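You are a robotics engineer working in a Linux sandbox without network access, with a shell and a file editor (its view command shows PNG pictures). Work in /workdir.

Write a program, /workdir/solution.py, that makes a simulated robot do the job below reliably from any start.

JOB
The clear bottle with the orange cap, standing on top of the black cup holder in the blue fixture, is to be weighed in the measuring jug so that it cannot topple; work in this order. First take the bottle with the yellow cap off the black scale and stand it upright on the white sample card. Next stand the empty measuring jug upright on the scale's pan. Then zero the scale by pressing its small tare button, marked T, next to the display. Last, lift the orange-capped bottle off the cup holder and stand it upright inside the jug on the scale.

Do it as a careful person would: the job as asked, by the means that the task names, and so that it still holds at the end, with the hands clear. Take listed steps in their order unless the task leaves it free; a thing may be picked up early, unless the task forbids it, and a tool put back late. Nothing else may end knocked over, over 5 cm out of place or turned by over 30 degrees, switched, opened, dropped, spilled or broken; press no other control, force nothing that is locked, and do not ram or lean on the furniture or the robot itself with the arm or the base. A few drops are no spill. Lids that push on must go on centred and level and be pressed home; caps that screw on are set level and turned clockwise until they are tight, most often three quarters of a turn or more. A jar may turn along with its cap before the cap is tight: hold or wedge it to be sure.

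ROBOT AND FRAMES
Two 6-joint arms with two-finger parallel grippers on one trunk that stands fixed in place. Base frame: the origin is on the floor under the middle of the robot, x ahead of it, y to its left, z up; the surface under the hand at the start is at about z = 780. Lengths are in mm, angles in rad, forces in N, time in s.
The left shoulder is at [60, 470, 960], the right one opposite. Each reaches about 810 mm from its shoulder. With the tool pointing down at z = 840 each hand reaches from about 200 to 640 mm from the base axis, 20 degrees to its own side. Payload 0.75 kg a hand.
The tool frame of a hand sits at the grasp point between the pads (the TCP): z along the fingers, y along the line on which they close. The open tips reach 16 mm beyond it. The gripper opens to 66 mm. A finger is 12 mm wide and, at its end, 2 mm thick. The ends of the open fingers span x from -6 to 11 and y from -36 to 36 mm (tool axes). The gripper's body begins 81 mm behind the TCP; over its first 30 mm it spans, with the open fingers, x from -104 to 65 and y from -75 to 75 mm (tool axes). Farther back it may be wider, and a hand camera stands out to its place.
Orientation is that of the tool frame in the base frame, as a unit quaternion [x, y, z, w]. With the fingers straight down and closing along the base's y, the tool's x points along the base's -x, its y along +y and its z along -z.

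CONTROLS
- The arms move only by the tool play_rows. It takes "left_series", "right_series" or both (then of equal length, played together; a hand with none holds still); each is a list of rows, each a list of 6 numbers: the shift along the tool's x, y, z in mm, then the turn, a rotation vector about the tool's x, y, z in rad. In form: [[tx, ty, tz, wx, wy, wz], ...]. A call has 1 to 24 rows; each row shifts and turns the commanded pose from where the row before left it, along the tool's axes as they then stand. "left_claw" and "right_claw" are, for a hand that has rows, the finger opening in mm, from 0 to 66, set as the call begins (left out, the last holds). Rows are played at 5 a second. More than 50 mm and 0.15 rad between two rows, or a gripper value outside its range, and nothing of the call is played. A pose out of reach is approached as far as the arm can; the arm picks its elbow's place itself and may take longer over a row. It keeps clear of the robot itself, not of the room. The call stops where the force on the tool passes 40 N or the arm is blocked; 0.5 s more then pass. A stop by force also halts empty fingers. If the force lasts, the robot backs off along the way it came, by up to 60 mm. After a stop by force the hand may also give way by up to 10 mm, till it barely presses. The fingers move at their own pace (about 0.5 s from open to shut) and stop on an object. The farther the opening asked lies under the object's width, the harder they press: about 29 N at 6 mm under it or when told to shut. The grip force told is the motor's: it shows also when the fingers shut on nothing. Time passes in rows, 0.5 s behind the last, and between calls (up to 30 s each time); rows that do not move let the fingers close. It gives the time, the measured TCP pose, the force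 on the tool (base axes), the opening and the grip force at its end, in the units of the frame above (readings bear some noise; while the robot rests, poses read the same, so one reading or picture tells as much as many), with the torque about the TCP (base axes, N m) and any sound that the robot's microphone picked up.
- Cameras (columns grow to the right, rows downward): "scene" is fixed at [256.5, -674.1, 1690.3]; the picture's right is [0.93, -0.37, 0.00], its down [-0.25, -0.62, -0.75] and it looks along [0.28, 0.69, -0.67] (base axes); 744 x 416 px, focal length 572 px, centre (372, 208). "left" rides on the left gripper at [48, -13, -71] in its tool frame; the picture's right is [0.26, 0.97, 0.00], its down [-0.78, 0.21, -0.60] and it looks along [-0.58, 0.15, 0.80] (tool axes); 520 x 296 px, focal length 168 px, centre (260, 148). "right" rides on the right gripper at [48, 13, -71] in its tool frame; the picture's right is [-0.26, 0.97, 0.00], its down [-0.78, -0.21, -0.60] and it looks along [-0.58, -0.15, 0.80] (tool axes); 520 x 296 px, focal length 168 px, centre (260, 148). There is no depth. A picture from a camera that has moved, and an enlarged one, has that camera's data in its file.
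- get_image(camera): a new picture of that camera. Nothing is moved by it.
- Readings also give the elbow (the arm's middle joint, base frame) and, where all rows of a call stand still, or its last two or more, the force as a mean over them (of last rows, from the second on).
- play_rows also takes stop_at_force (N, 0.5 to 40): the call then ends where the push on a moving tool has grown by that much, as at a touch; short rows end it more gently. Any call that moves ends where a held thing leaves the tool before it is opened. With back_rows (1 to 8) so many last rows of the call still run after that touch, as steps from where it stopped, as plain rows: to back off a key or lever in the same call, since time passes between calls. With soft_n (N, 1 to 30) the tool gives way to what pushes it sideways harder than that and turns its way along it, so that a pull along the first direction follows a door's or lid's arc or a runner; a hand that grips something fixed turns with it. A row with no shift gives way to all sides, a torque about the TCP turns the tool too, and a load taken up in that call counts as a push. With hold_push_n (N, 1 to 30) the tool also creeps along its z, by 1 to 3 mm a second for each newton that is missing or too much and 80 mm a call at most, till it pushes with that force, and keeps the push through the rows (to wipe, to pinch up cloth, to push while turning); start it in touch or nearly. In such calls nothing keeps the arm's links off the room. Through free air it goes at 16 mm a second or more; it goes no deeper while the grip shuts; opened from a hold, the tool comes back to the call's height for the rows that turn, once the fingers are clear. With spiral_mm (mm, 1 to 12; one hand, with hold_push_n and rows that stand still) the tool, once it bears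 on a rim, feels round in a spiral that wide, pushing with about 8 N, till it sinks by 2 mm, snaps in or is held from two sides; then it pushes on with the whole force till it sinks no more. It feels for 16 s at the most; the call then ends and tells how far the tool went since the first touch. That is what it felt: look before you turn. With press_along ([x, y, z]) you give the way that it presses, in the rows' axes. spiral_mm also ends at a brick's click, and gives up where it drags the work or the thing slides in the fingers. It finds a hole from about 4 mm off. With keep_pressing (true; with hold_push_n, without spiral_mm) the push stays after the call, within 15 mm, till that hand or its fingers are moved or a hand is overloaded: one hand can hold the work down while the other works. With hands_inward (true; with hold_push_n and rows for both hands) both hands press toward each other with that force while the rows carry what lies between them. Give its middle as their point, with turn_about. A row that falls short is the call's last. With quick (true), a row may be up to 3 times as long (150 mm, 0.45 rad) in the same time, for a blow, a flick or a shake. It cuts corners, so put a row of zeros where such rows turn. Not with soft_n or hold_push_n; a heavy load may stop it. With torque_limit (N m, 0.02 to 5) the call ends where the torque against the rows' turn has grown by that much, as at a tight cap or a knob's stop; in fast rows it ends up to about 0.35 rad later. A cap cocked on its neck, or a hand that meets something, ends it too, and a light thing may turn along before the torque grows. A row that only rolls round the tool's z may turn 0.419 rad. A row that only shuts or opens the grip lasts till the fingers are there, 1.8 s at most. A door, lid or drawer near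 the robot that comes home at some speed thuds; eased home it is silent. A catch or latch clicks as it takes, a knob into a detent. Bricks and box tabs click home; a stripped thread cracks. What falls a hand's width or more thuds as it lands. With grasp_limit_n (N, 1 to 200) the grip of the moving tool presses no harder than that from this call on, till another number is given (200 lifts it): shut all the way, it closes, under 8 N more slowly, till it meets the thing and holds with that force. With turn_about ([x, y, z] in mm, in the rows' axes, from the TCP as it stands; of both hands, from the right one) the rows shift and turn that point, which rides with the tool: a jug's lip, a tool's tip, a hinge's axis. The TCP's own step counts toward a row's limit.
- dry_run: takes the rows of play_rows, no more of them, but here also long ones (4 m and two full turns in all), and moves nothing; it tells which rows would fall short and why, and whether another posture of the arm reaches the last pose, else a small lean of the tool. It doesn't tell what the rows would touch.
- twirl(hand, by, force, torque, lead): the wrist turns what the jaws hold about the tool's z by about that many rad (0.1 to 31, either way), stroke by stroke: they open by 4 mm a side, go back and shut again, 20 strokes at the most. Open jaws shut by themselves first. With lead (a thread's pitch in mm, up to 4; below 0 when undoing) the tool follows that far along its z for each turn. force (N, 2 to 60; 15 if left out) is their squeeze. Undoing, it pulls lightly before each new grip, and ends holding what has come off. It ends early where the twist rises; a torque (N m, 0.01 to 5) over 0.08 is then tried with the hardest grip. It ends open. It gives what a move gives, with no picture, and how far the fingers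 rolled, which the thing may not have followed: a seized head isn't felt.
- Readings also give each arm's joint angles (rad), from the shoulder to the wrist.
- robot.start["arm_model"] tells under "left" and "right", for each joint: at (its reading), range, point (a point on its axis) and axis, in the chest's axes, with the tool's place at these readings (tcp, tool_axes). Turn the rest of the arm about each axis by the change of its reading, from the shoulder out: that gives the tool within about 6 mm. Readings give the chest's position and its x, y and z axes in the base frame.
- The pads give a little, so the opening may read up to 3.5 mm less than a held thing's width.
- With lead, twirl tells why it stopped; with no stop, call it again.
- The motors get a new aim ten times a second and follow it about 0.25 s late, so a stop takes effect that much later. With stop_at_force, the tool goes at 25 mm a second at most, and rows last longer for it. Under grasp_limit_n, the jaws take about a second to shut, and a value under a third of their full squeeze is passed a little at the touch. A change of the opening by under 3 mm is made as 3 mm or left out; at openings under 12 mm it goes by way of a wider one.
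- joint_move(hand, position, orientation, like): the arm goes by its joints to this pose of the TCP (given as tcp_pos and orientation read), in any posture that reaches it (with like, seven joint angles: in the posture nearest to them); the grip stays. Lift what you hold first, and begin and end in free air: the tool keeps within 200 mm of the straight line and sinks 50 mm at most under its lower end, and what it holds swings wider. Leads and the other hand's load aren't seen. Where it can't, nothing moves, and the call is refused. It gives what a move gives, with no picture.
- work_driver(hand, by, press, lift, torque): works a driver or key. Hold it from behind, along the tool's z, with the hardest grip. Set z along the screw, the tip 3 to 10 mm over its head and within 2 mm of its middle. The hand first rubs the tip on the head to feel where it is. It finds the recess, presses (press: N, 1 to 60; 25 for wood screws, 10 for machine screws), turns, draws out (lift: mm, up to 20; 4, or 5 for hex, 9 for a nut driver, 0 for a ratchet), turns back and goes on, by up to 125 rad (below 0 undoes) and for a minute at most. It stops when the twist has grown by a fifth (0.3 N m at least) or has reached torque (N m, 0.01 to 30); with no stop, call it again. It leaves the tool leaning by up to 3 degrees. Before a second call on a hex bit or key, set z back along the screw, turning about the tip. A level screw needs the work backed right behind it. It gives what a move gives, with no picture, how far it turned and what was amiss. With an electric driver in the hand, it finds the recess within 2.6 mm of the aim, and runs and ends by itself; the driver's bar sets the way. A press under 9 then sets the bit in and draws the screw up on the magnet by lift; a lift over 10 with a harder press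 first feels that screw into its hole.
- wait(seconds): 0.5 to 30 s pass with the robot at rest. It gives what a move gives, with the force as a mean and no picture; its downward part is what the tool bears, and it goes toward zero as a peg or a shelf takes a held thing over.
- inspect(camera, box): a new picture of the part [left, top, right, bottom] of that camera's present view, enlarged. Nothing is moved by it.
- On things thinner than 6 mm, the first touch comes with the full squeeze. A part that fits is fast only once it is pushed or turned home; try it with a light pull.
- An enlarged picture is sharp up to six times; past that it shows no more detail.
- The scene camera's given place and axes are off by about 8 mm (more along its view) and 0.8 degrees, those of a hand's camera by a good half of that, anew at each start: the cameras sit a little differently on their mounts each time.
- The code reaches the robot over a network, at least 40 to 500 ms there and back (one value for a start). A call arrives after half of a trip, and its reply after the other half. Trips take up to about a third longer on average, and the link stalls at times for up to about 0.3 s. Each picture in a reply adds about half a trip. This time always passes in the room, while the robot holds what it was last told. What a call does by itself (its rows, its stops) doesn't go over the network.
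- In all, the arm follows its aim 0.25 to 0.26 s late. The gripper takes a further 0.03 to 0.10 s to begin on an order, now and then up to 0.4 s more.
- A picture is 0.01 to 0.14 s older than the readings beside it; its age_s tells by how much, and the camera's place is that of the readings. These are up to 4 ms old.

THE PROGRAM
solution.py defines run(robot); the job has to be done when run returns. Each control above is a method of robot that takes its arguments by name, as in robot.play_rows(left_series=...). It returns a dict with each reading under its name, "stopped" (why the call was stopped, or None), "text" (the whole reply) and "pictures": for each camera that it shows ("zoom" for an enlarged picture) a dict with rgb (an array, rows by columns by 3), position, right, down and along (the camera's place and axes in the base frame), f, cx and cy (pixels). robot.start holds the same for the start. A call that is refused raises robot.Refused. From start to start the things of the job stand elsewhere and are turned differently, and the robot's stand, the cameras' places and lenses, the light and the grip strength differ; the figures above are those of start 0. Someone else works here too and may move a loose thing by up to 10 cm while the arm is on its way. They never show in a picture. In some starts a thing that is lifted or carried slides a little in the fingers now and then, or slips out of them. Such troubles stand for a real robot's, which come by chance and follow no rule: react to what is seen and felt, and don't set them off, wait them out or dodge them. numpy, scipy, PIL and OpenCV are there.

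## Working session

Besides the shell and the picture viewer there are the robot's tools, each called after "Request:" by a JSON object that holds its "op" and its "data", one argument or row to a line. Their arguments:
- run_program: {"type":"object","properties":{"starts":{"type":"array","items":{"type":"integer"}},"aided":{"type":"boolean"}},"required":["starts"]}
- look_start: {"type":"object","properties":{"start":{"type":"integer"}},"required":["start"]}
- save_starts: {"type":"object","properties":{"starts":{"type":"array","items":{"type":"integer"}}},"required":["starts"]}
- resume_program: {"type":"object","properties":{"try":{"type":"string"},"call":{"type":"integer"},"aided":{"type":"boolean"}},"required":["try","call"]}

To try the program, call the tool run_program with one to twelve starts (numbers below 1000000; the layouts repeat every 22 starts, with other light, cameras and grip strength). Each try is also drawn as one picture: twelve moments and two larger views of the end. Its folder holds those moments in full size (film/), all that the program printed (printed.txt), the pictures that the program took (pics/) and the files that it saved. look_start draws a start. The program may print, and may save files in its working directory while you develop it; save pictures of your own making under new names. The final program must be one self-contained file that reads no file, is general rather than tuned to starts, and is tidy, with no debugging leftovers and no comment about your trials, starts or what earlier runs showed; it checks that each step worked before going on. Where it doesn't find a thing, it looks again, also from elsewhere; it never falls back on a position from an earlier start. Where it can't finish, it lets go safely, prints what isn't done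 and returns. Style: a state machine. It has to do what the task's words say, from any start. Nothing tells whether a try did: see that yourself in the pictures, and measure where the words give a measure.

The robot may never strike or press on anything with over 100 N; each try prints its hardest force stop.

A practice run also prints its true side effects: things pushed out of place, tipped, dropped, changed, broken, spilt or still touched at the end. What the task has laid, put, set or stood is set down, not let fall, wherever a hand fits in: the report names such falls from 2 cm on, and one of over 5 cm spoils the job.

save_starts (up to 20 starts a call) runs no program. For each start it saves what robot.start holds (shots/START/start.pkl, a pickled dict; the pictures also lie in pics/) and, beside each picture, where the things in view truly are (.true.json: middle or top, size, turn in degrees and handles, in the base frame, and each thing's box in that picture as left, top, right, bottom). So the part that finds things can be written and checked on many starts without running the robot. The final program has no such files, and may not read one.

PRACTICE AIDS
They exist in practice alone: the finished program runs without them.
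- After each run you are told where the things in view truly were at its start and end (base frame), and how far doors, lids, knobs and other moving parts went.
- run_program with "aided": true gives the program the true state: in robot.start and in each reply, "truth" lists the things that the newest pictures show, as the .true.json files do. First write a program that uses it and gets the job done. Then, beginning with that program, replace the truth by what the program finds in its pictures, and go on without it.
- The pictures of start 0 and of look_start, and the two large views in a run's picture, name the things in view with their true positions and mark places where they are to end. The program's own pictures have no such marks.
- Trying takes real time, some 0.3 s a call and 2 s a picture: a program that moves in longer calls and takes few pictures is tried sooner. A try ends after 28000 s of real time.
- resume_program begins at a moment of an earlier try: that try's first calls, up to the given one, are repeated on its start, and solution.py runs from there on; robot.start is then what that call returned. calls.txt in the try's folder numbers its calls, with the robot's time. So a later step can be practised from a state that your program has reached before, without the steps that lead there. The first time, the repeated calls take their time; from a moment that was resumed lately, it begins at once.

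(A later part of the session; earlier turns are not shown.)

View /workdir/w/a.png

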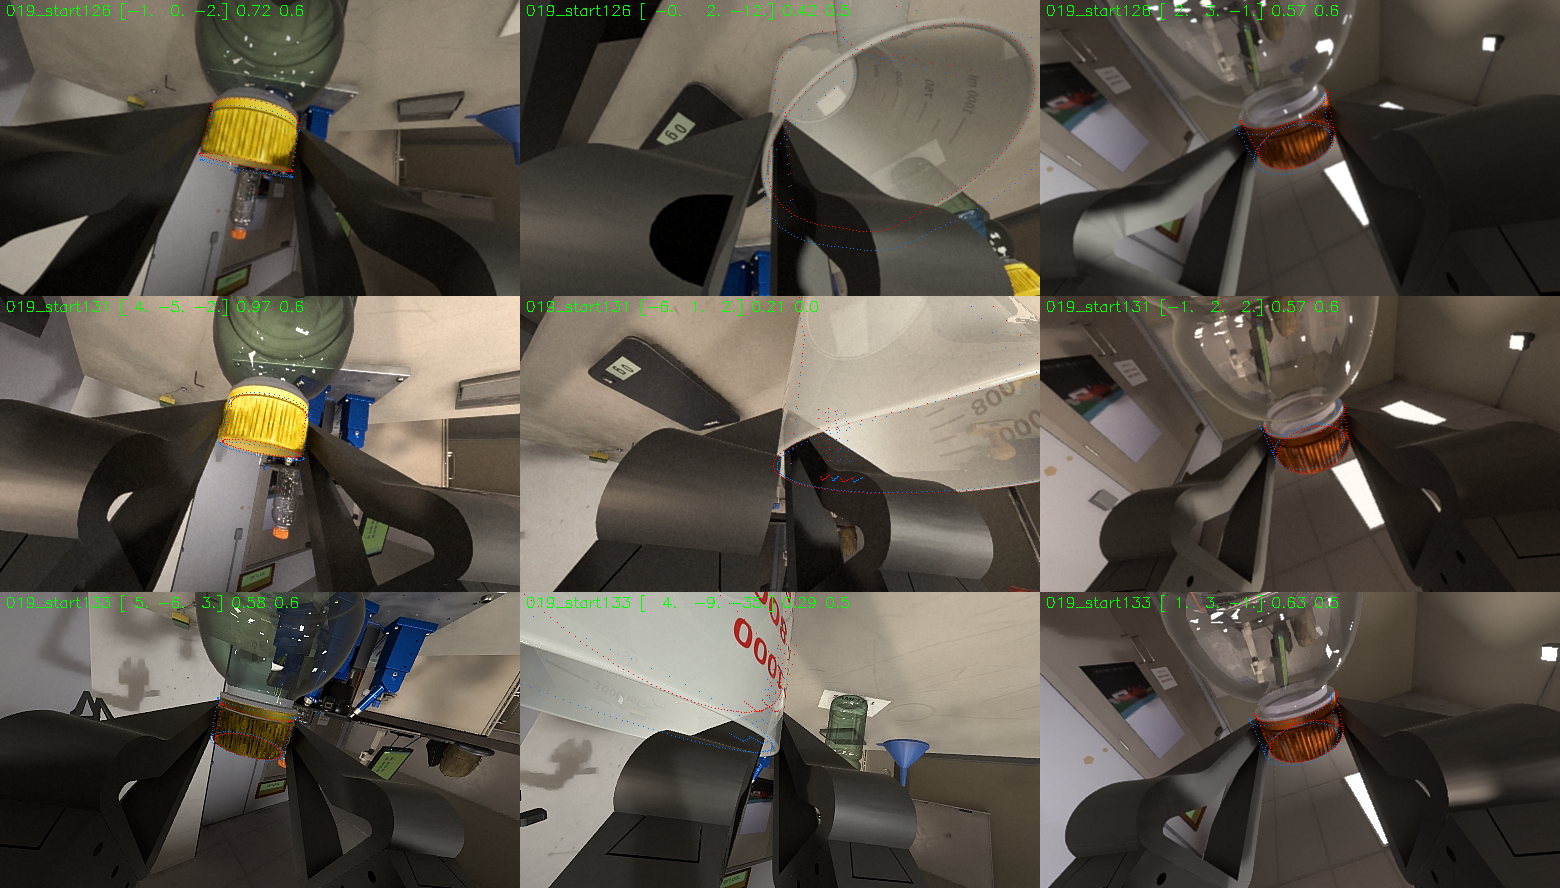

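```bash
cd /workdir; wc -l src/*; cat src/00_head.py src/10_vision.py
```

```text
   82 src/00_head.py
  185 src/10_vision.py
  132 src/15_things.py
   49 src/20_kinematics.py
  127 src/30_world.py
  193 src/40_arm.py
  204 src/50_eyes.py
  296 src/60_plan.py
  397 src/70_job.py
 1665 total
"""Weigh the orange-capped bottle in the measuring jug.

A state machine clears the scale, stands the jug on it, tares it and stands the bottle in the jug.
Things are found by fitting their outlines to pictures. All sightings together are also used
to work out how far the cameras and the arms truly lie from their readings.
Lengths are in mm and angles in rad, in the base frame unless said otherwise.
"""
import copy
import itertools
from collections import Counter, namedtuple
from enum import Enum, auto

import cv2
import numpy as np
from scipy.ndimage import maximum_filter
from scipy.optimize import approx_fprime
from scipy.spatial.transform import Rotation

# The things. A bottle is placed by the middle of its cap, the jug by the middle of its rim
# (its yaw points to the handle), the scale by its display (its yaw points to the pan).
TABLE_Z = 780.0
CARD_Z = TABLE_Z + 2.0
PAN_Z = TABLE_Z + 18.0
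HOLDER_Z = TABLE_Z + 236.0
BOTTLE_RADIUS = 36.5
CAP_RADIUS, CAP_HEIGHT, CAP_ABOVE_FOOT = 20.6, 21.0, 183.5
JUG_HEIGHT, JUG_RIM_RADIUS, JUG_FOOT_RADIUS, JUG_FLOOR = 145.2, 58.7, 50.2, 4.0
CARD_SIZE = (127.4, 76.4)
SCALE_SIZE, SCALE_MIDDLE, DISPLAY_SIZE = (218.5, 167.3), 86.5, (24.5, 60.5)
PAN_ON_SCALE = np.array([104.0, 0.0, 0.0])
BUTTON_ON_SCALE = np.array([0.0, -54.7, 2.5])
WORK_AREA = ((170.0, 860.0), (-620.0, 620.0))
CLEAR_AREA = ((270.0, 620.0), (-350.0, 340.0))

UP = np.array([0.0, 0.0, 1.0])
deg = np.radians


class Setback(Exception):
    """A step did not work; the state machine decides what to do about it."""


def turn_x(angle):
    c, s = np.cos(angle), np.sin(angle)
    return np.array([[1, 0, 0], [0, c, -s], [0, s, c]])


def turn_y(angle):
    c, s = np.cos(angle), np.sin(angle)
    return np.array([[c, 0, s], [0, 1, 0], [-s, 0, c]])


def turn_z(angle):
    c, s = np.cos(angle), np.sin(angle)
    return np.array([[c, -s, 0], [s, c, 0], [0, 0, 1]])


def turn_by(vector):
    return Rotation.from_rotvec(vector).as_matrix()


def wrap(angle):
    return (angle + np.pi) % (2 * np.pi) - np.pi


def level(angle):
    return np.array([np.cos(angle), np.sin(angle), 0.0])


def bearing(vector):
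    return np.arctan2(vector[1], vector[0])


def apart(a, b):
    """The distance between two points as seen from above."""
    return float(np.hypot(a[0] - b[0], a[1] - b[1]))


def unit(vector):
    return vector / np.linalg.norm(vector)


# ---------------------------------------------------------------------------------- pictures

def disc(diameter):
    return cv2.getStructuringElement(cv2.MORPH_ELLIPSE, (diameter, diameter))


class View:
    """A picture together with the place and axes (right, down, along) of its camera."""

    def __init__(self, picture, place, axes):
        self.rgb = np.ascontiguousarray(picture["rgb"], np.uint8)
        self.size = np.array(self.rgb.shape[1::-1])
        self.f = picture["f"]
        self.centre = np.array([picture["cx"], picture["cy"]]) - 0.5
        self.place, self.axes = place, axes
        self.free = np.ones(self.rgb.shape[:2], np.float32)
        self._edges = {}

    def local(self, points):
        return (points - self.place) @ self.axes

    def project(self, points):
        local = self.local(points)
        return self.centre + self.f * local[..., :2] / np.maximum(local[..., 2:], 1.0)

    def pixels_per_mm(self, point):
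        return self.f / max(self.local(point)[2], 30.0)

    def hide(self, corners):
        """Leave out the part of the picture that a body with these corners covers."""
        hull = cv2.convexHull(np.clip(self.project(corners), -5000, 5000).astype(np.int32))
        cv2.fillConvexPoly(self.free, hull, 0.0)
        cv2.polylines(self.free, [hull], True, 0.0, 7)
        self._edges = {}

    def sample(self, image, points):
        """The values of an image of this view where the points (rows, columns, 3) show."""
        pixels = np.clip(self.project(points), -10, 10000).astype(np.float32)
        return cv2.remap(image, pixels, None, cv2.INTER_LINEAR)

    def shows(self, points):
        """The share of the points that lies in the picture and not behind the fingers."""
        return float(self.sample(self.free, np.reshape(points, (1, -1, 3))).mean())

    def median(self, image, points):
        """The usual value of an image at those of the points that show."""
        values = self.sample(image, points[None])[self.sample(self.free, points[None]) > 0.5]
        return float(np.median(values)) if len(values) else 0.0

    def tones(self, hues=None):
        """The picture on a log scale or, given a range of hues, how strongly it has those."""
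        image = self.rgb.astype(np.float32)
        if hues is None:
            return np.log(image + 16)
        hue, saturation, value = cv2.split(cv2.cvtColor(image, cv2.COLOR_RGB2HSV))
        inside = np.clip(np.minimum(hue - hues[0], hues[1] - hue) / 3 + 0.5, 0, 1)
        strength = inside * np.maximum((saturation - 0.33) * value - 3, 0) / 40
        # Fill in highlights and grooves, and make up for the pale pixels round the edge.
        filled = cv2.morphologyEx(strength, cv2.MORPH_CLOSE, disc(11))
        return (filled + cv2.dilate(filled, disc(3)))[..., None] / 2

    def edges(self, hues, blur):
        """Edge directions as doubled-angle vectors whose length hardly depends on contrast."""
        blur = 0 if blur < 0.7 else min(round(2 * np.log2(blur)), 8) + 2
        if (hues, 0) not in self._edges:
            image = cv2.GaussianBlur(self.tones(hues), (0, 0), 0.8)
            gx, gy = (np.atleast_3d(cv2.Sobel(image, -1, k, 1 - k)) for k in (1, 0))
            power = (gx * gx + gy * gy).sum(2)
            faint = 3 * np.median(power) + (0.003 if hues is None else 0.1)
            weight = self.free / (cv2.GaussianBlur(power, (0, 0), 2.0) + faint)
            field = np.dstack([(gx * gx - gy * gy).sum(2), 2 * (gx * gy).sum(2)])
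            self._edges[hues, 0] = (field * weight[..., None]).astype(np.float32)
        if (hues, blur) not in self._edges:
            self._edges[hues, blur] = cv2.GaussianBlur(self._edges[hues, 0], (0, 0),
                                                       2 ** (blur / 2 - 1))
        return self._edges[hues, blur]


class Outline:
    """The edges of a thing as short strokes. Strokes that face the camera turn with the view."""

    def __init__(self, strokes, facing=(), hues=None, turning=True):
        self.strokes = np.concatenate([*strokes, *facing]).astype(np.float32)
        self.facing = np.arange(len(self.strokes)) >= sum(map(len, strokes))
        self.hues, self.turning = hues, turning and bool(strokes)
        self.size = float(np.linalg.norm(self.strokes[..., :2], axis=-1).mean())

    def placed(self, poses, eye):
        """The strokes' ends for poses (x, y, z, yaw), as (pose, stroke, end, xyz)."""
        poses = np.asarray(poses, np.float32)
        towards = np.arctan2(eye[1] - poses[:, 1], eye[0] - poses[:, 0]).astype(np.float32)
        yaw = np.where(self.facing, towards[:, None], poses[:, 3:4])[..., None]
        c, s, (x, y, z) = np.cos(yaw), np.sin(yaw), np.moveaxis(self.strokes, -1, 0)
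        turned = np.stack(np.broadcast_arrays(c * x - s * y, s * x + c * y, z), -1)
        return turned + poses[:, None, None, :3]

    def match(self, view, poses, blur=0):
        """How well the picture's edges follow the strokes, for each pose."""
        scores = []
        for first in range(0, len(poses), 2000):
            ends = view.project(self.placed(poses[first:first + 2000], view.place))
            middle = np.clip((ends[:, :, 0] + ends[:, :, 1]) / 2, -10, 10000).astype(np.float32)
            dx, dy = np.moveaxis(ends[:, :, 1] - ends[:, :, 0], -1, 0)
            seen = cv2.remap(view.edges(self.hues, blur), middle, None, cv2.INTER_LINEAR)
            along = seen[..., 0] * (dy * dy - dx * dx) - seen[..., 1] * 2 * dx * dy
            scores.append((along / (dx * dx + dy * dy + 1e-9)).mean(1))
        return np.concatenate(scores)

    def refine(self, view, pose, step, loose=False):
        """Climb to the best pose nearby, at its height or (loose) also at another distance."""
        pose = np.array(pose, float)
        scale = view.pixels_per_mm(pose[:3])
        moves = np.eye(4)[:2]
        if loose:
            sight = pose[:3] - view.place
            across = unit(np.cross(sight, view.axes[:, 1]))
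            moves = np.c_[[across, unit(np.cross(sight, across)), 0.7 * sight / self.size],
                          np.zeros(3)]
        if self.turning:
            moves = np.vstack([moves, [0, 0, 0, 1.2 / self.size]])
        pattern = np.array(list(itertools.product((0, -1, 1), repeat=len(moves)))) @ moves
        while step * scale > 0.1:
            for _ in range(4):
                best = self.match(view, pose + step * pattern, step * scale).argmax()
                pose = pose + step * pattern[best]
                if best == 0:
                    break
            step *= 0.6
        return pose, float(self.match(view, pose[None])[0])

    def search(self, view, area, z, yaws, step, count):
        """The most promising poses on a grid over an area at height z."""
        xs, ys = (np.arange(low, high + step, step) for low, high in area)
        poses = np.stack(np.meshgrid(xs, ys, [z], yaws, indexing="ij"), -1).reshape(-1, 4)
        blur = 0.6 * step * view.pixels_per_mm(poses.mean(0)[:3])
        scores = self.match(view, poses, blur).reshape(len(xs), len(ys), -1)
        peaks = np.flatnonzero(scores == maximum_filter(scores, (5, 5, 3), mode="wrap"))
        return poses[peaks[np.argsort(-scores.ravel()[peaks])[:count]]]


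def line(points, spacing):
    """Strokes along a chain of points."""
    points = np.asarray(points, float)
    run = np.r_[0, np.cumsum(np.linalg.norm(np.diff(points, axis=0), axis=1))]
    count = max(round(run[-1] / spacing), 1)
    at = (np.arange(count)[:, None] + [0.4, 0.6]) * run[-1] / count
    return np.stack([np.interp(at, run, points[:, k]) for k in range(3)], -1)


def arc(radius, z, start=0, end=360, centre=(0, 0)):
    angles = deg(np.linspace(start, end, 73))
    return np.c_[centre[0] + radius * np.cos(angles), centre[1] + radius * np.sin(angles),
                 np.full(len(angles), float(z))]


def rectangle(length, width, x=0.0, corner=0.0):
    signs = ((1, 1), (-1, 1), (-1, -1), (1, -1))
    points = np.vstack([arc(corner, 0, 90 * k, 90 * k + 90,
                            (x + sx * (length / 2 - corner), sy * (width / 2 - corner)))
                        for k, (sx, sy) in enumerate(signs)])
    return np.vstack([points, points[:1]])


def jug_rim():
    from_spout = np.abs(np.linspace(-180, 180, 73))
    return arc(JUG_RIM_RADIUS + 12.4 * np.exp(-(from_spout / 19.5) ** 2), 0)


def jug_handle():
    arm = [[(62, y, -13.5), (86, y, -13.5), (93.5, y, -19.5)] for y in (-10.3, 10.3)]
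    bar = [[(96.5 + x, y, -33), (93.8 + x, y, -108)]
           for x, y in ((0, -10.3), (0, 10.3), (-4.5, 0), (4.5, 0))]
    return [line(edge, 3) for edge in arm] + [line(edge, 12) for edge in bar]


def flanks(top_radius, top, foot_radius, foot, spacing):
    """The two sides and the near half of the foot of an upright round body."""
    sides = [[(1, s * top_radius, top), (1, s * foot_radius, foot)] for s in (-1, 1)]
    return [line(edge, spacing) for edge in sides + [arc(foot_radius, foot, -90, 90)]]


def cap_outline(hues, spacing):
    top = CAP_HEIGHT / 2
    return Outline([], [line(arc(CAP_RADIUS, top), spacing)]
                   + flanks(CAP_RADIUS, top, CAP_RADIUS, -top, spacing), hues)
```

```bash
cd /workdir; cat src/15_things.py src/50_eyes.py
```

```text
def in_frame(points, pose):
    """Points of a thing, given in its own frame, as they lie when it has this pose."""
    return np.asarray(points) @ turn_z(pose[3]).T + pose[:3]


def around(point, reach):
    return [(middle - reach, middle + reach) for middle in point[:2]]


class Kind:
    """How a thing is recognised: by a rough outline to search with, then by a fine one.

    Its pose lies `height` above what it stands on. Its patch is a rectangle that must be brighter
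    than its surroundings by `contrast`. From lower down than `steepness` it can't be measured.
    """

    def __init__(self, name, height, rough, fine, step, yaws, score, patch, contrast, steepness):
        self.name, self.height, self.rough, self.fine, self.step = name, height, rough, fine, step
        self.yaws = np.arange(yaws) * 2 * np.pi / yaws
        self.score, self.patch, self.contrast, self.steepness = score, patch, contrast, steepness

    def shown(self, view, pose):
        """The share of the outline that the view shows, or zero if it is too small or flat."""
        sight = view.place - pose[:3]
        if (sight[2] < np.sin(self.steepness) * np.linalg.norm(sight) or view.local(pose[:3])[2] < 60
                or self.fine.size * view.pixels_per_mm(pose[:3]) < 5):
            return 0.0
        return view.shows(self.fine.placed([pose], view.place))

    def accepts(self, view, pose, score):
        """Whether a fit is good enough to be the thing itself."""
        shown = self.shown(view, pose)
        return shown >= 0.6 and score >= self.least_score(view, pose) * shown and self.stands_out(view, pose)

    def least_score(self, view, pose):
        """From very near, the outline is too plain to match the thing as well as from afar."""
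        return self.score * (0.65 if np.linalg.norm(pose[:3] - view.place) < 180 else 1)

    def stands_out(self, view, pose):
        tones, border = view.tones().mean(2), line(rectangle(*self.patch), 3)[:, 0]
        inner, outer = (view.median(tones, in_frame(k * border, pose)) for k in (0.8, 1.4))
        return inner - outer > self.contrast and inner > np.log(55)

    def fits(self, view, area, z, count):
        """The best fitting poses in an area at about this height, with their scores."""
        poses = self.rough.search(view, area, z, self.yaws if self.rough.turning else [0.0],
                                  self.step, count)
        poses = [self.rough.refine(view, pose, self.step / 2)[0] for pose in poses]
        if self.fine.turning and not self.rough.turning:
            poses = [turned for pose in poses
                     for turned in self.fine.search(view, around(pose, 3), z, self.yaws, 3, 2)]
        fits = sorted((self.fine.refine(view, pose, 2) for pose in poses), key=lambda fit: -fit[1])
        return [self.fine.refine(view, pose, 2, loose=True) for pose, _ in fits[:4]]

    def best(self, view, fits):
        """The best of the fits that is good enough, or None."""
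        fits = sorted(fits, key=lambda fit: -fit[1])
        return next((pose for pose, score in fits if self.accepts(view, pose, score)), None)


class Bottle(Kind):
    """A clear bottle is recognised by its cap, which must be more coloured than its surroundings."""

    def __init__(self, name, hues):
        super().__init__(name, CAP_ABOVE_FOOT, cap_outline(hues, 8), cap_outline(hues, 2), step=6,
                         yaws=1, score=0.8, patch=None, contrast=0.2, steepness=deg(-40))

    def stands_out(self, view, pose):
        tones = view.tones(self.fine.hues)[..., 0]
        inner, outer = (view.median(tones, pose[:3] + arc(radius, 0) @ view.axes.T) for radius in (9, 32))
        return inner - outer > self.contrast


JUG_FLANKS = (JUG_RIM_RADIUS, -6, JUG_FOOT_RADIUS, -JUG_HEIGHT)
SCALE_TOP = rectangle(*SCALE_SIZE, SCALE_MIDDLE, 20)
YELLOW = Bottle("the yellow-capped bottle", (37, 68))
ORANGE = Bottle("the orange-capped bottle", (12, 33))
CARD = Kind("the card", CARD_Z - TABLE_Z, Outline([line(rectangle(*CARD_SIZE), 16)]),
            Outline([line(rectangle(*CARD_SIZE), 4)]),
            step=10, yaws=40, score=1.3, patch=CARD_SIZE, contrast=0.04, steepness=deg(22))
JUG = Kind("the jug", JUG_HEIGHT,
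           Outline([], [line(arc(JUG_RIM_RADIUS, 0), 12)] + flanks(*JUG_FLANKS, 14)),
           Outline([line(jug_rim(), 3)] + jug_handle(), flanks(*JUG_FLANKS, 12)),
           step=8, yaws=72, score=0.82, patch=(70, 70), contrast=-1.0, steepness=deg(22))
SCALE = Kind("the scale", PAN_Z - TABLE_Z + 0.4,
             Outline([line(SCALE_TOP, 28), line(rectangle(*DISPLAY_SIZE), 12)]),
             Outline([line(SCALE_TOP, 10), line(rectangle(*DISPLAY_SIZE), 2.5),
                      line(arc(8.7, BUTTON_ON_SCALE[2], centre=BUTTON_ON_SCALE[:2]), 5)]),
             step=12, yaws=48, score=1.2, patch=DISPLAY_SIZE, contrast=0.2, steepness=deg(22))
DISPLAY = Outline([line(rectangle(*DISPLAY_SIZE), 2)])
KINDS = (SCALE, CARD, JUG, YELLOW, ORANGE)

# The open fingers as a hand's camera sees them, in the tool frame.
FINGER_EDGES = np.array([[(15.3, 51.1, -20), (8.2, 36.1, 14.8)],
                         [(8.2, 32.8, 14.8), (-2.3, 32.8, 14.8)],
                         [(-2.3, 33.4, 14.8), (-10.9, 35.2, -16)]])
FINGER_CORNERS = np.vstack([*FINGER_EDGES, (23.4, 68.3, -60), (-24.6, 38.1, -65)])
FINGERS = Outline([line(edge * (1, s, 1), 1.2) for s in (-1, 1) for edge in FINGER_EDGES],
                  turning=False)


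def finger_offset(view):
    """How far the open fingers show from where they are, in a view set in the tool frame."""
    sight = unit(-view.place)
    poses = np.vstack([FINGERS.search(view, around(d * sight, 11), d * sight[2], [0.0], 1.2, 1)
                       for d in range(-24, 25, 6)])
    poses = poses[np.argsort(-FINGERS.match(view, poses, 2))[:3]]
    pose, score = max((FINGERS.refine(view, pose, 0.8, loose=True) for pose in poses),
                      key=lambda fit: fit[1])
    return pose[:3], score


def display_ink(view, pose):
    """The dark marks on the scale's display, upright and at four pixels to the millimetre."""
    x, y = np.meshgrid(np.arange(11, -11, -0.25), np.arange(29, -29, -0.25), indexing="ij")
    shade = view.sample(view.rgb[..., 1], in_frame(np.dstack([x, y, 0 * x]), pose))
    return shade < np.mean(np.percentile(shade, (2, 80)))


def reads_zero(ink):
    """Whether the marks are just two: a ring and the unit behind it."""
    count, labels, boxes, _ = cv2.connectedComponentsWithStats(ink.astype(np.uint8))
    marks = sorted(tuple(box) for box in boxes[1:] if box[4] > 120)
    if len(marks) != 2:
        return False
    left, top, width, height, _ = marks[0]
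    digit = ink[top:top + height, left:left + width]
    middle = digit[height // 3:2 * height // 3]
    return bool(width < 0.9 * height and not middle[:, width // 2].any()
                and middle[:, :width // 2].any(1).all() and middle[:, width // 2:].any(1).all())


# -------------------------------------------------------------------------------- perception

class Eyes:
    """Takes pictures and keeps the world up to date with what they show."""

    def __init__(self, robot, world):
        self.robot, self.world = robot, world
        self.mount_shift, self.mount_score = {}, Counter()
        self.yaw_detail, self.cameras, self.views = Counter(), {}, {}
        self.seen = set()

    def take(self, arm=None, box=None):
        """A new view, or an enlarged part of it, from an arm's camera or the scene camera."""
        name = arm.side if arm else "scene"
        if box is None:
            picture = self.robot.get_image(camera=name)["pictures"][name]
        else:
            picture = self.robot.inspect(camera=name, box=box)["pictures"]["zoom"]
        place = np.array(picture["position"], float)
        axes = np.array([picture["right"], picture["down"], picture["along"]], float).T
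        view = View(picture, place, axes)
        if arm:
            tool = forward(name, arm.joints)
            view.place, view.axes = (place - tool.tcp) @ tool.axes, tool.axes.T @ axes
            if box is None:
                self.find_fingers(arm, view)
            view.place = view.place - self.mount_shift.get(name, 0)
            for side in (-1, 1):
                view.hide((FINGER_CORNERS - (0, (OPEN - arm.width) / 2, 0)) * (1, side, 1))
        camera = Camera(name, arm.joints if arm else None, view.place, view.axes)
        view.place, view.axes = self.world.locate(camera)
        if box is None:
            self.cameras[name], self.views[name] = camera, view
        return camera, view

    def find_fingers(self, arm, view):
        """Tell from the open fingers how a hand's camera sits on its mount."""
        if self.mount_score[arm.side] < 1.6 and arm.width > OPEN - 1:
            shift, score = finger_offset(view)
            if score > max(1.2, self.mount_score[arm.side]):
                self.mount_shift[arm.side], self.mount_score[arm.side] = shift, score

    def enlarge(self, arm, view, points):
        """An enlarged view of the part of a view where these points show."""
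        pixels = view.project(np.reshape(points, (-1, 3)))
        middle, half = pixels.mean(0), np.maximum(0.6 * np.ptp(pixels, axis=0) + 6, 30)
        middle = np.clip(middle, 0, view.size)
        corners = np.clip([middle - half, middle + half], 0, view.size)
        return self.take(arm, [int(edge) for edge in corners.ravel()])

    def worth(self, side, stance):
        """How much a hand's camera would show of the things from a stance, and from how near."""
        view = copy.copy(self.views[side])
        joints = self.world.joints(side, stance)
        view.place, view.axes = self.world.locate(self.cameras[side]._replace(joints=joints))
        poses = {kind: self.world[kind] for kind in KINDS if kind in self.world}
        return sum(max(kind.shown(view, pose) - 0.6, 0) / (400 + apart(stance.tcp, pose))
                   for kind, pose in poses.items())

    def heights(self, kind):
        """The heights at which a thing is to be looked for."""
        if kind in self.world:
            return [self.world[kind][2]]
        grounds = {YELLOW: [PAN_Z], ORANGE: [HOLDER_Z, PAN_Z]}.get(kind, [TABLE_Z])
        return [ground + kind.height for ground in grounds]

    def grounded(self, kind, view, pose):
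        """The pose on the same line of sight at which the thing stands on something, or None."""
        sight = pose[:3] - view.place
        for ground in sorted((HOLDER_Z, PAN_Z + JUG_FLOOR, PAN_Z, CARD_Z, TABLE_Z),
                             key=lambda z: abs(z + kind.height - pose[2])):
            rise = ground + kind.height - pose[2]
            point = pose[:3] + (rise * UP if abs(sight[2]) < 0.25 * np.linalg.norm(sight)
                                else sight * rise / sight[2])
            if (ground in self.grounds(kind, point)
                    and np.linalg.norm(point - pose[:3]) < 15 + 0.2 * np.linalg.norm(sight)):
                return np.append(point, pose[3])
        return None

    def grounds(self, kind, point):
        """What a thing could be standing on at a point."""
        if kind in (SCALE, CARD):
            return [TABLE_Z]
        grounds = [self.world.ground(point)]
        if kind is ORANGE:
            if JUG in self.world and apart(point, self.world[JUG]) < 35:
                grounds = [self.world.ground(self.world[JUG]) + JUG_FLOOR]
            grounds.append(HOLDER_Z)
        return grounds

    def search(self, kind, view, area):
        """The fits of a thing in those parts of an area that a view shows."""
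        count = 8 if area is WORK_AREA else 3
        return [fit for z in self.heights(kind) for fit in kind.fits(view, area, z, count)]

    @staticmethod
    def discrepancy(camera, view, pose, off):
        """The size of an offset, of which a camera tells the part along its view but poorly."""
        along = unit(pose[:3] - view.place)
        return np.linalg.norm(off - along * (off @ along) * (0.97 if camera.name == "scene" else 0.6))

    def note(self, kind, camera, view, pose, slack):
        """Record a sighting. If it lies more than `slack` from the thing, that has been moved."""
        off = self.world[kind][:3] - pose[:3] if kind in self.world else None
        if off is None or self.discrepancy(camera, view, pose, off) > slack:
            grounded = self.grounded(kind, view, pose)
            if grounded is None:
                return
            self.world.put(kind, grounded)
            self.yaw_detail[kind] = 0
        detail = view.pixels_per_mm(pose[:3])
        if detail > 0.5 * self.yaw_detail[kind]:
            self.world.yaw_of[kind], self.yaw_detail[kind] = pose[3], detail
        if camera.name != "scene" or not self.world.seen_by("scene", kind):
            self.world.sight(kind, camera, view, pose)
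        self.seen.add(kind)

    def watch(self, kind, view):
        """Check with the scene camera that a thing is where it was, or else search for it."""
        watched = kind in self.world and self.world.seen_by("scene", kind)
        if watched:
            pose, score = kind.fine.refine(view, self.world[kind], 1.5)
            if apart(pose, self.world[kind]) < 3.5 and kind.accepts(view, pose, score):
                self.seen.add(kind)
                return
        area = around(self.world[kind], 130) if kind in self.world else WORK_AREA
        hints = [(pose, 1.25 * score) for pose, score in self.search(kind, view, area)]
        for _ in range(2):
            hint = kind.best(view, hints)
            if hint is None:
                return
            camera, zoom = self.enlarge(None, view, kind.fine.placed([hint], view.place))
            pose = kind.best(zoom, kind.fits(zoom, around(hint, 10), hint[2], 2))
            if pose is not None:
                self.note(kind, camera, zoom, pose, 3.5 if watched else 8)
                return
            hints = [fit for fit in hints if apart(fit[0], hint) > 30]

    def spot(self, kind, camera, view):
        """Look for a thing in the view of a hand's camera."""
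        if kind in self.world:
            middles = [self.world[kind]]
        else:
            middles = itertools.product(*(np.arange(low + 120, high, 240) for low, high in WORK_AREA))
        fits = []
        for middle in middles:
            area = around(middle, 130)
            if view.shows([(x, y, self.heights(kind)[0]) for x in np.linspace(*area[0], 5)
                           for y in np.linspace(*area[1], 5)]) > 0.1:
                fits += self.search(kind, view, area)
        if kind in self.world and kind.shown(view, self.world[kind]):
            fits.append(kind.fine.refine(view, self.world[kind], 4, loose=True))
        pose = kind.best(view, fits)
        if pose is not None:
            sure = kind not in self.seen and self.world.seen_by(camera.name) >= 6
            slack = 7 + 0.02 * np.linalg.norm(pose[:3] - view.place) if sure else np.inf
            self.note(kind, camera, view, pose, slack)

    def look(self, arm=None, kinds=KINDS):
        """Look for standing things with the scene camera and, if given, an arm's own."""
        self.seen = set()
        view = self.take()[1]
        for kind in kinds:
            self.watch(kind, view)
        if arm:
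            camera, view = self.take(arm)
            for kind in kinds:
                self.spot(kind, camera, view)
        if self.world.sightings:
            self.world.solve()
        return self.seen

    def find_held(self, arm, kind, expected):
        """Where a thing truly hangs in the fingers, in which it may have slid down, or None."""
        camera, view = self.take(arm)
        pose = kind.best(view, [kind.fine.refine(view, expected - (0, 0, slid, 0), 2, loose=True)
                                for slid in range(-4, 25, 4)])
        if pose is None or apart(pose, expected) > 15:
            return None
        self.world.put(kind, pose, standing=False)
        self.world.sight(kind, camera, view, pose)
        scene = self.views["scene"]
        camera, zoom = self.enlarge(None, scene, kind.fine.placed([pose], scene.place))
        seen = kind.best(zoom, kind.fits(zoom, around(pose, 12), pose[2], 2))
        if seen is not None and self.discrepancy(camera, zoom, seen, (seen - pose)[:3]) < 20:
            self.world.sight(kind, camera, zoom, seen)
        self.world.solve()
        pose = self.world[kind]
        self.world.forget(kind)
        return pose

    def reads_zero(self, arm):
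        """Whether the scale's display shows zero to a hand's camera, or else to the scene's."""
        frame = in_frame(rectangle(*DISPLAY_SIZE), self.world[SCALE])
        for own in (arm, None):
            view = self.take(own)[1]
            if view.shows(frame) > 0.9:
                zoom = self.enlarge(own, view, in_frame(rectangle(90, 140), self.world[SCALE]))[1]
                pose = DISPLAY.refine(zoom, self.world[SCALE], 3, loose=True)[0]
                if reads_zero(display_ink(zoom, pose)):
                    return True
        return False
```

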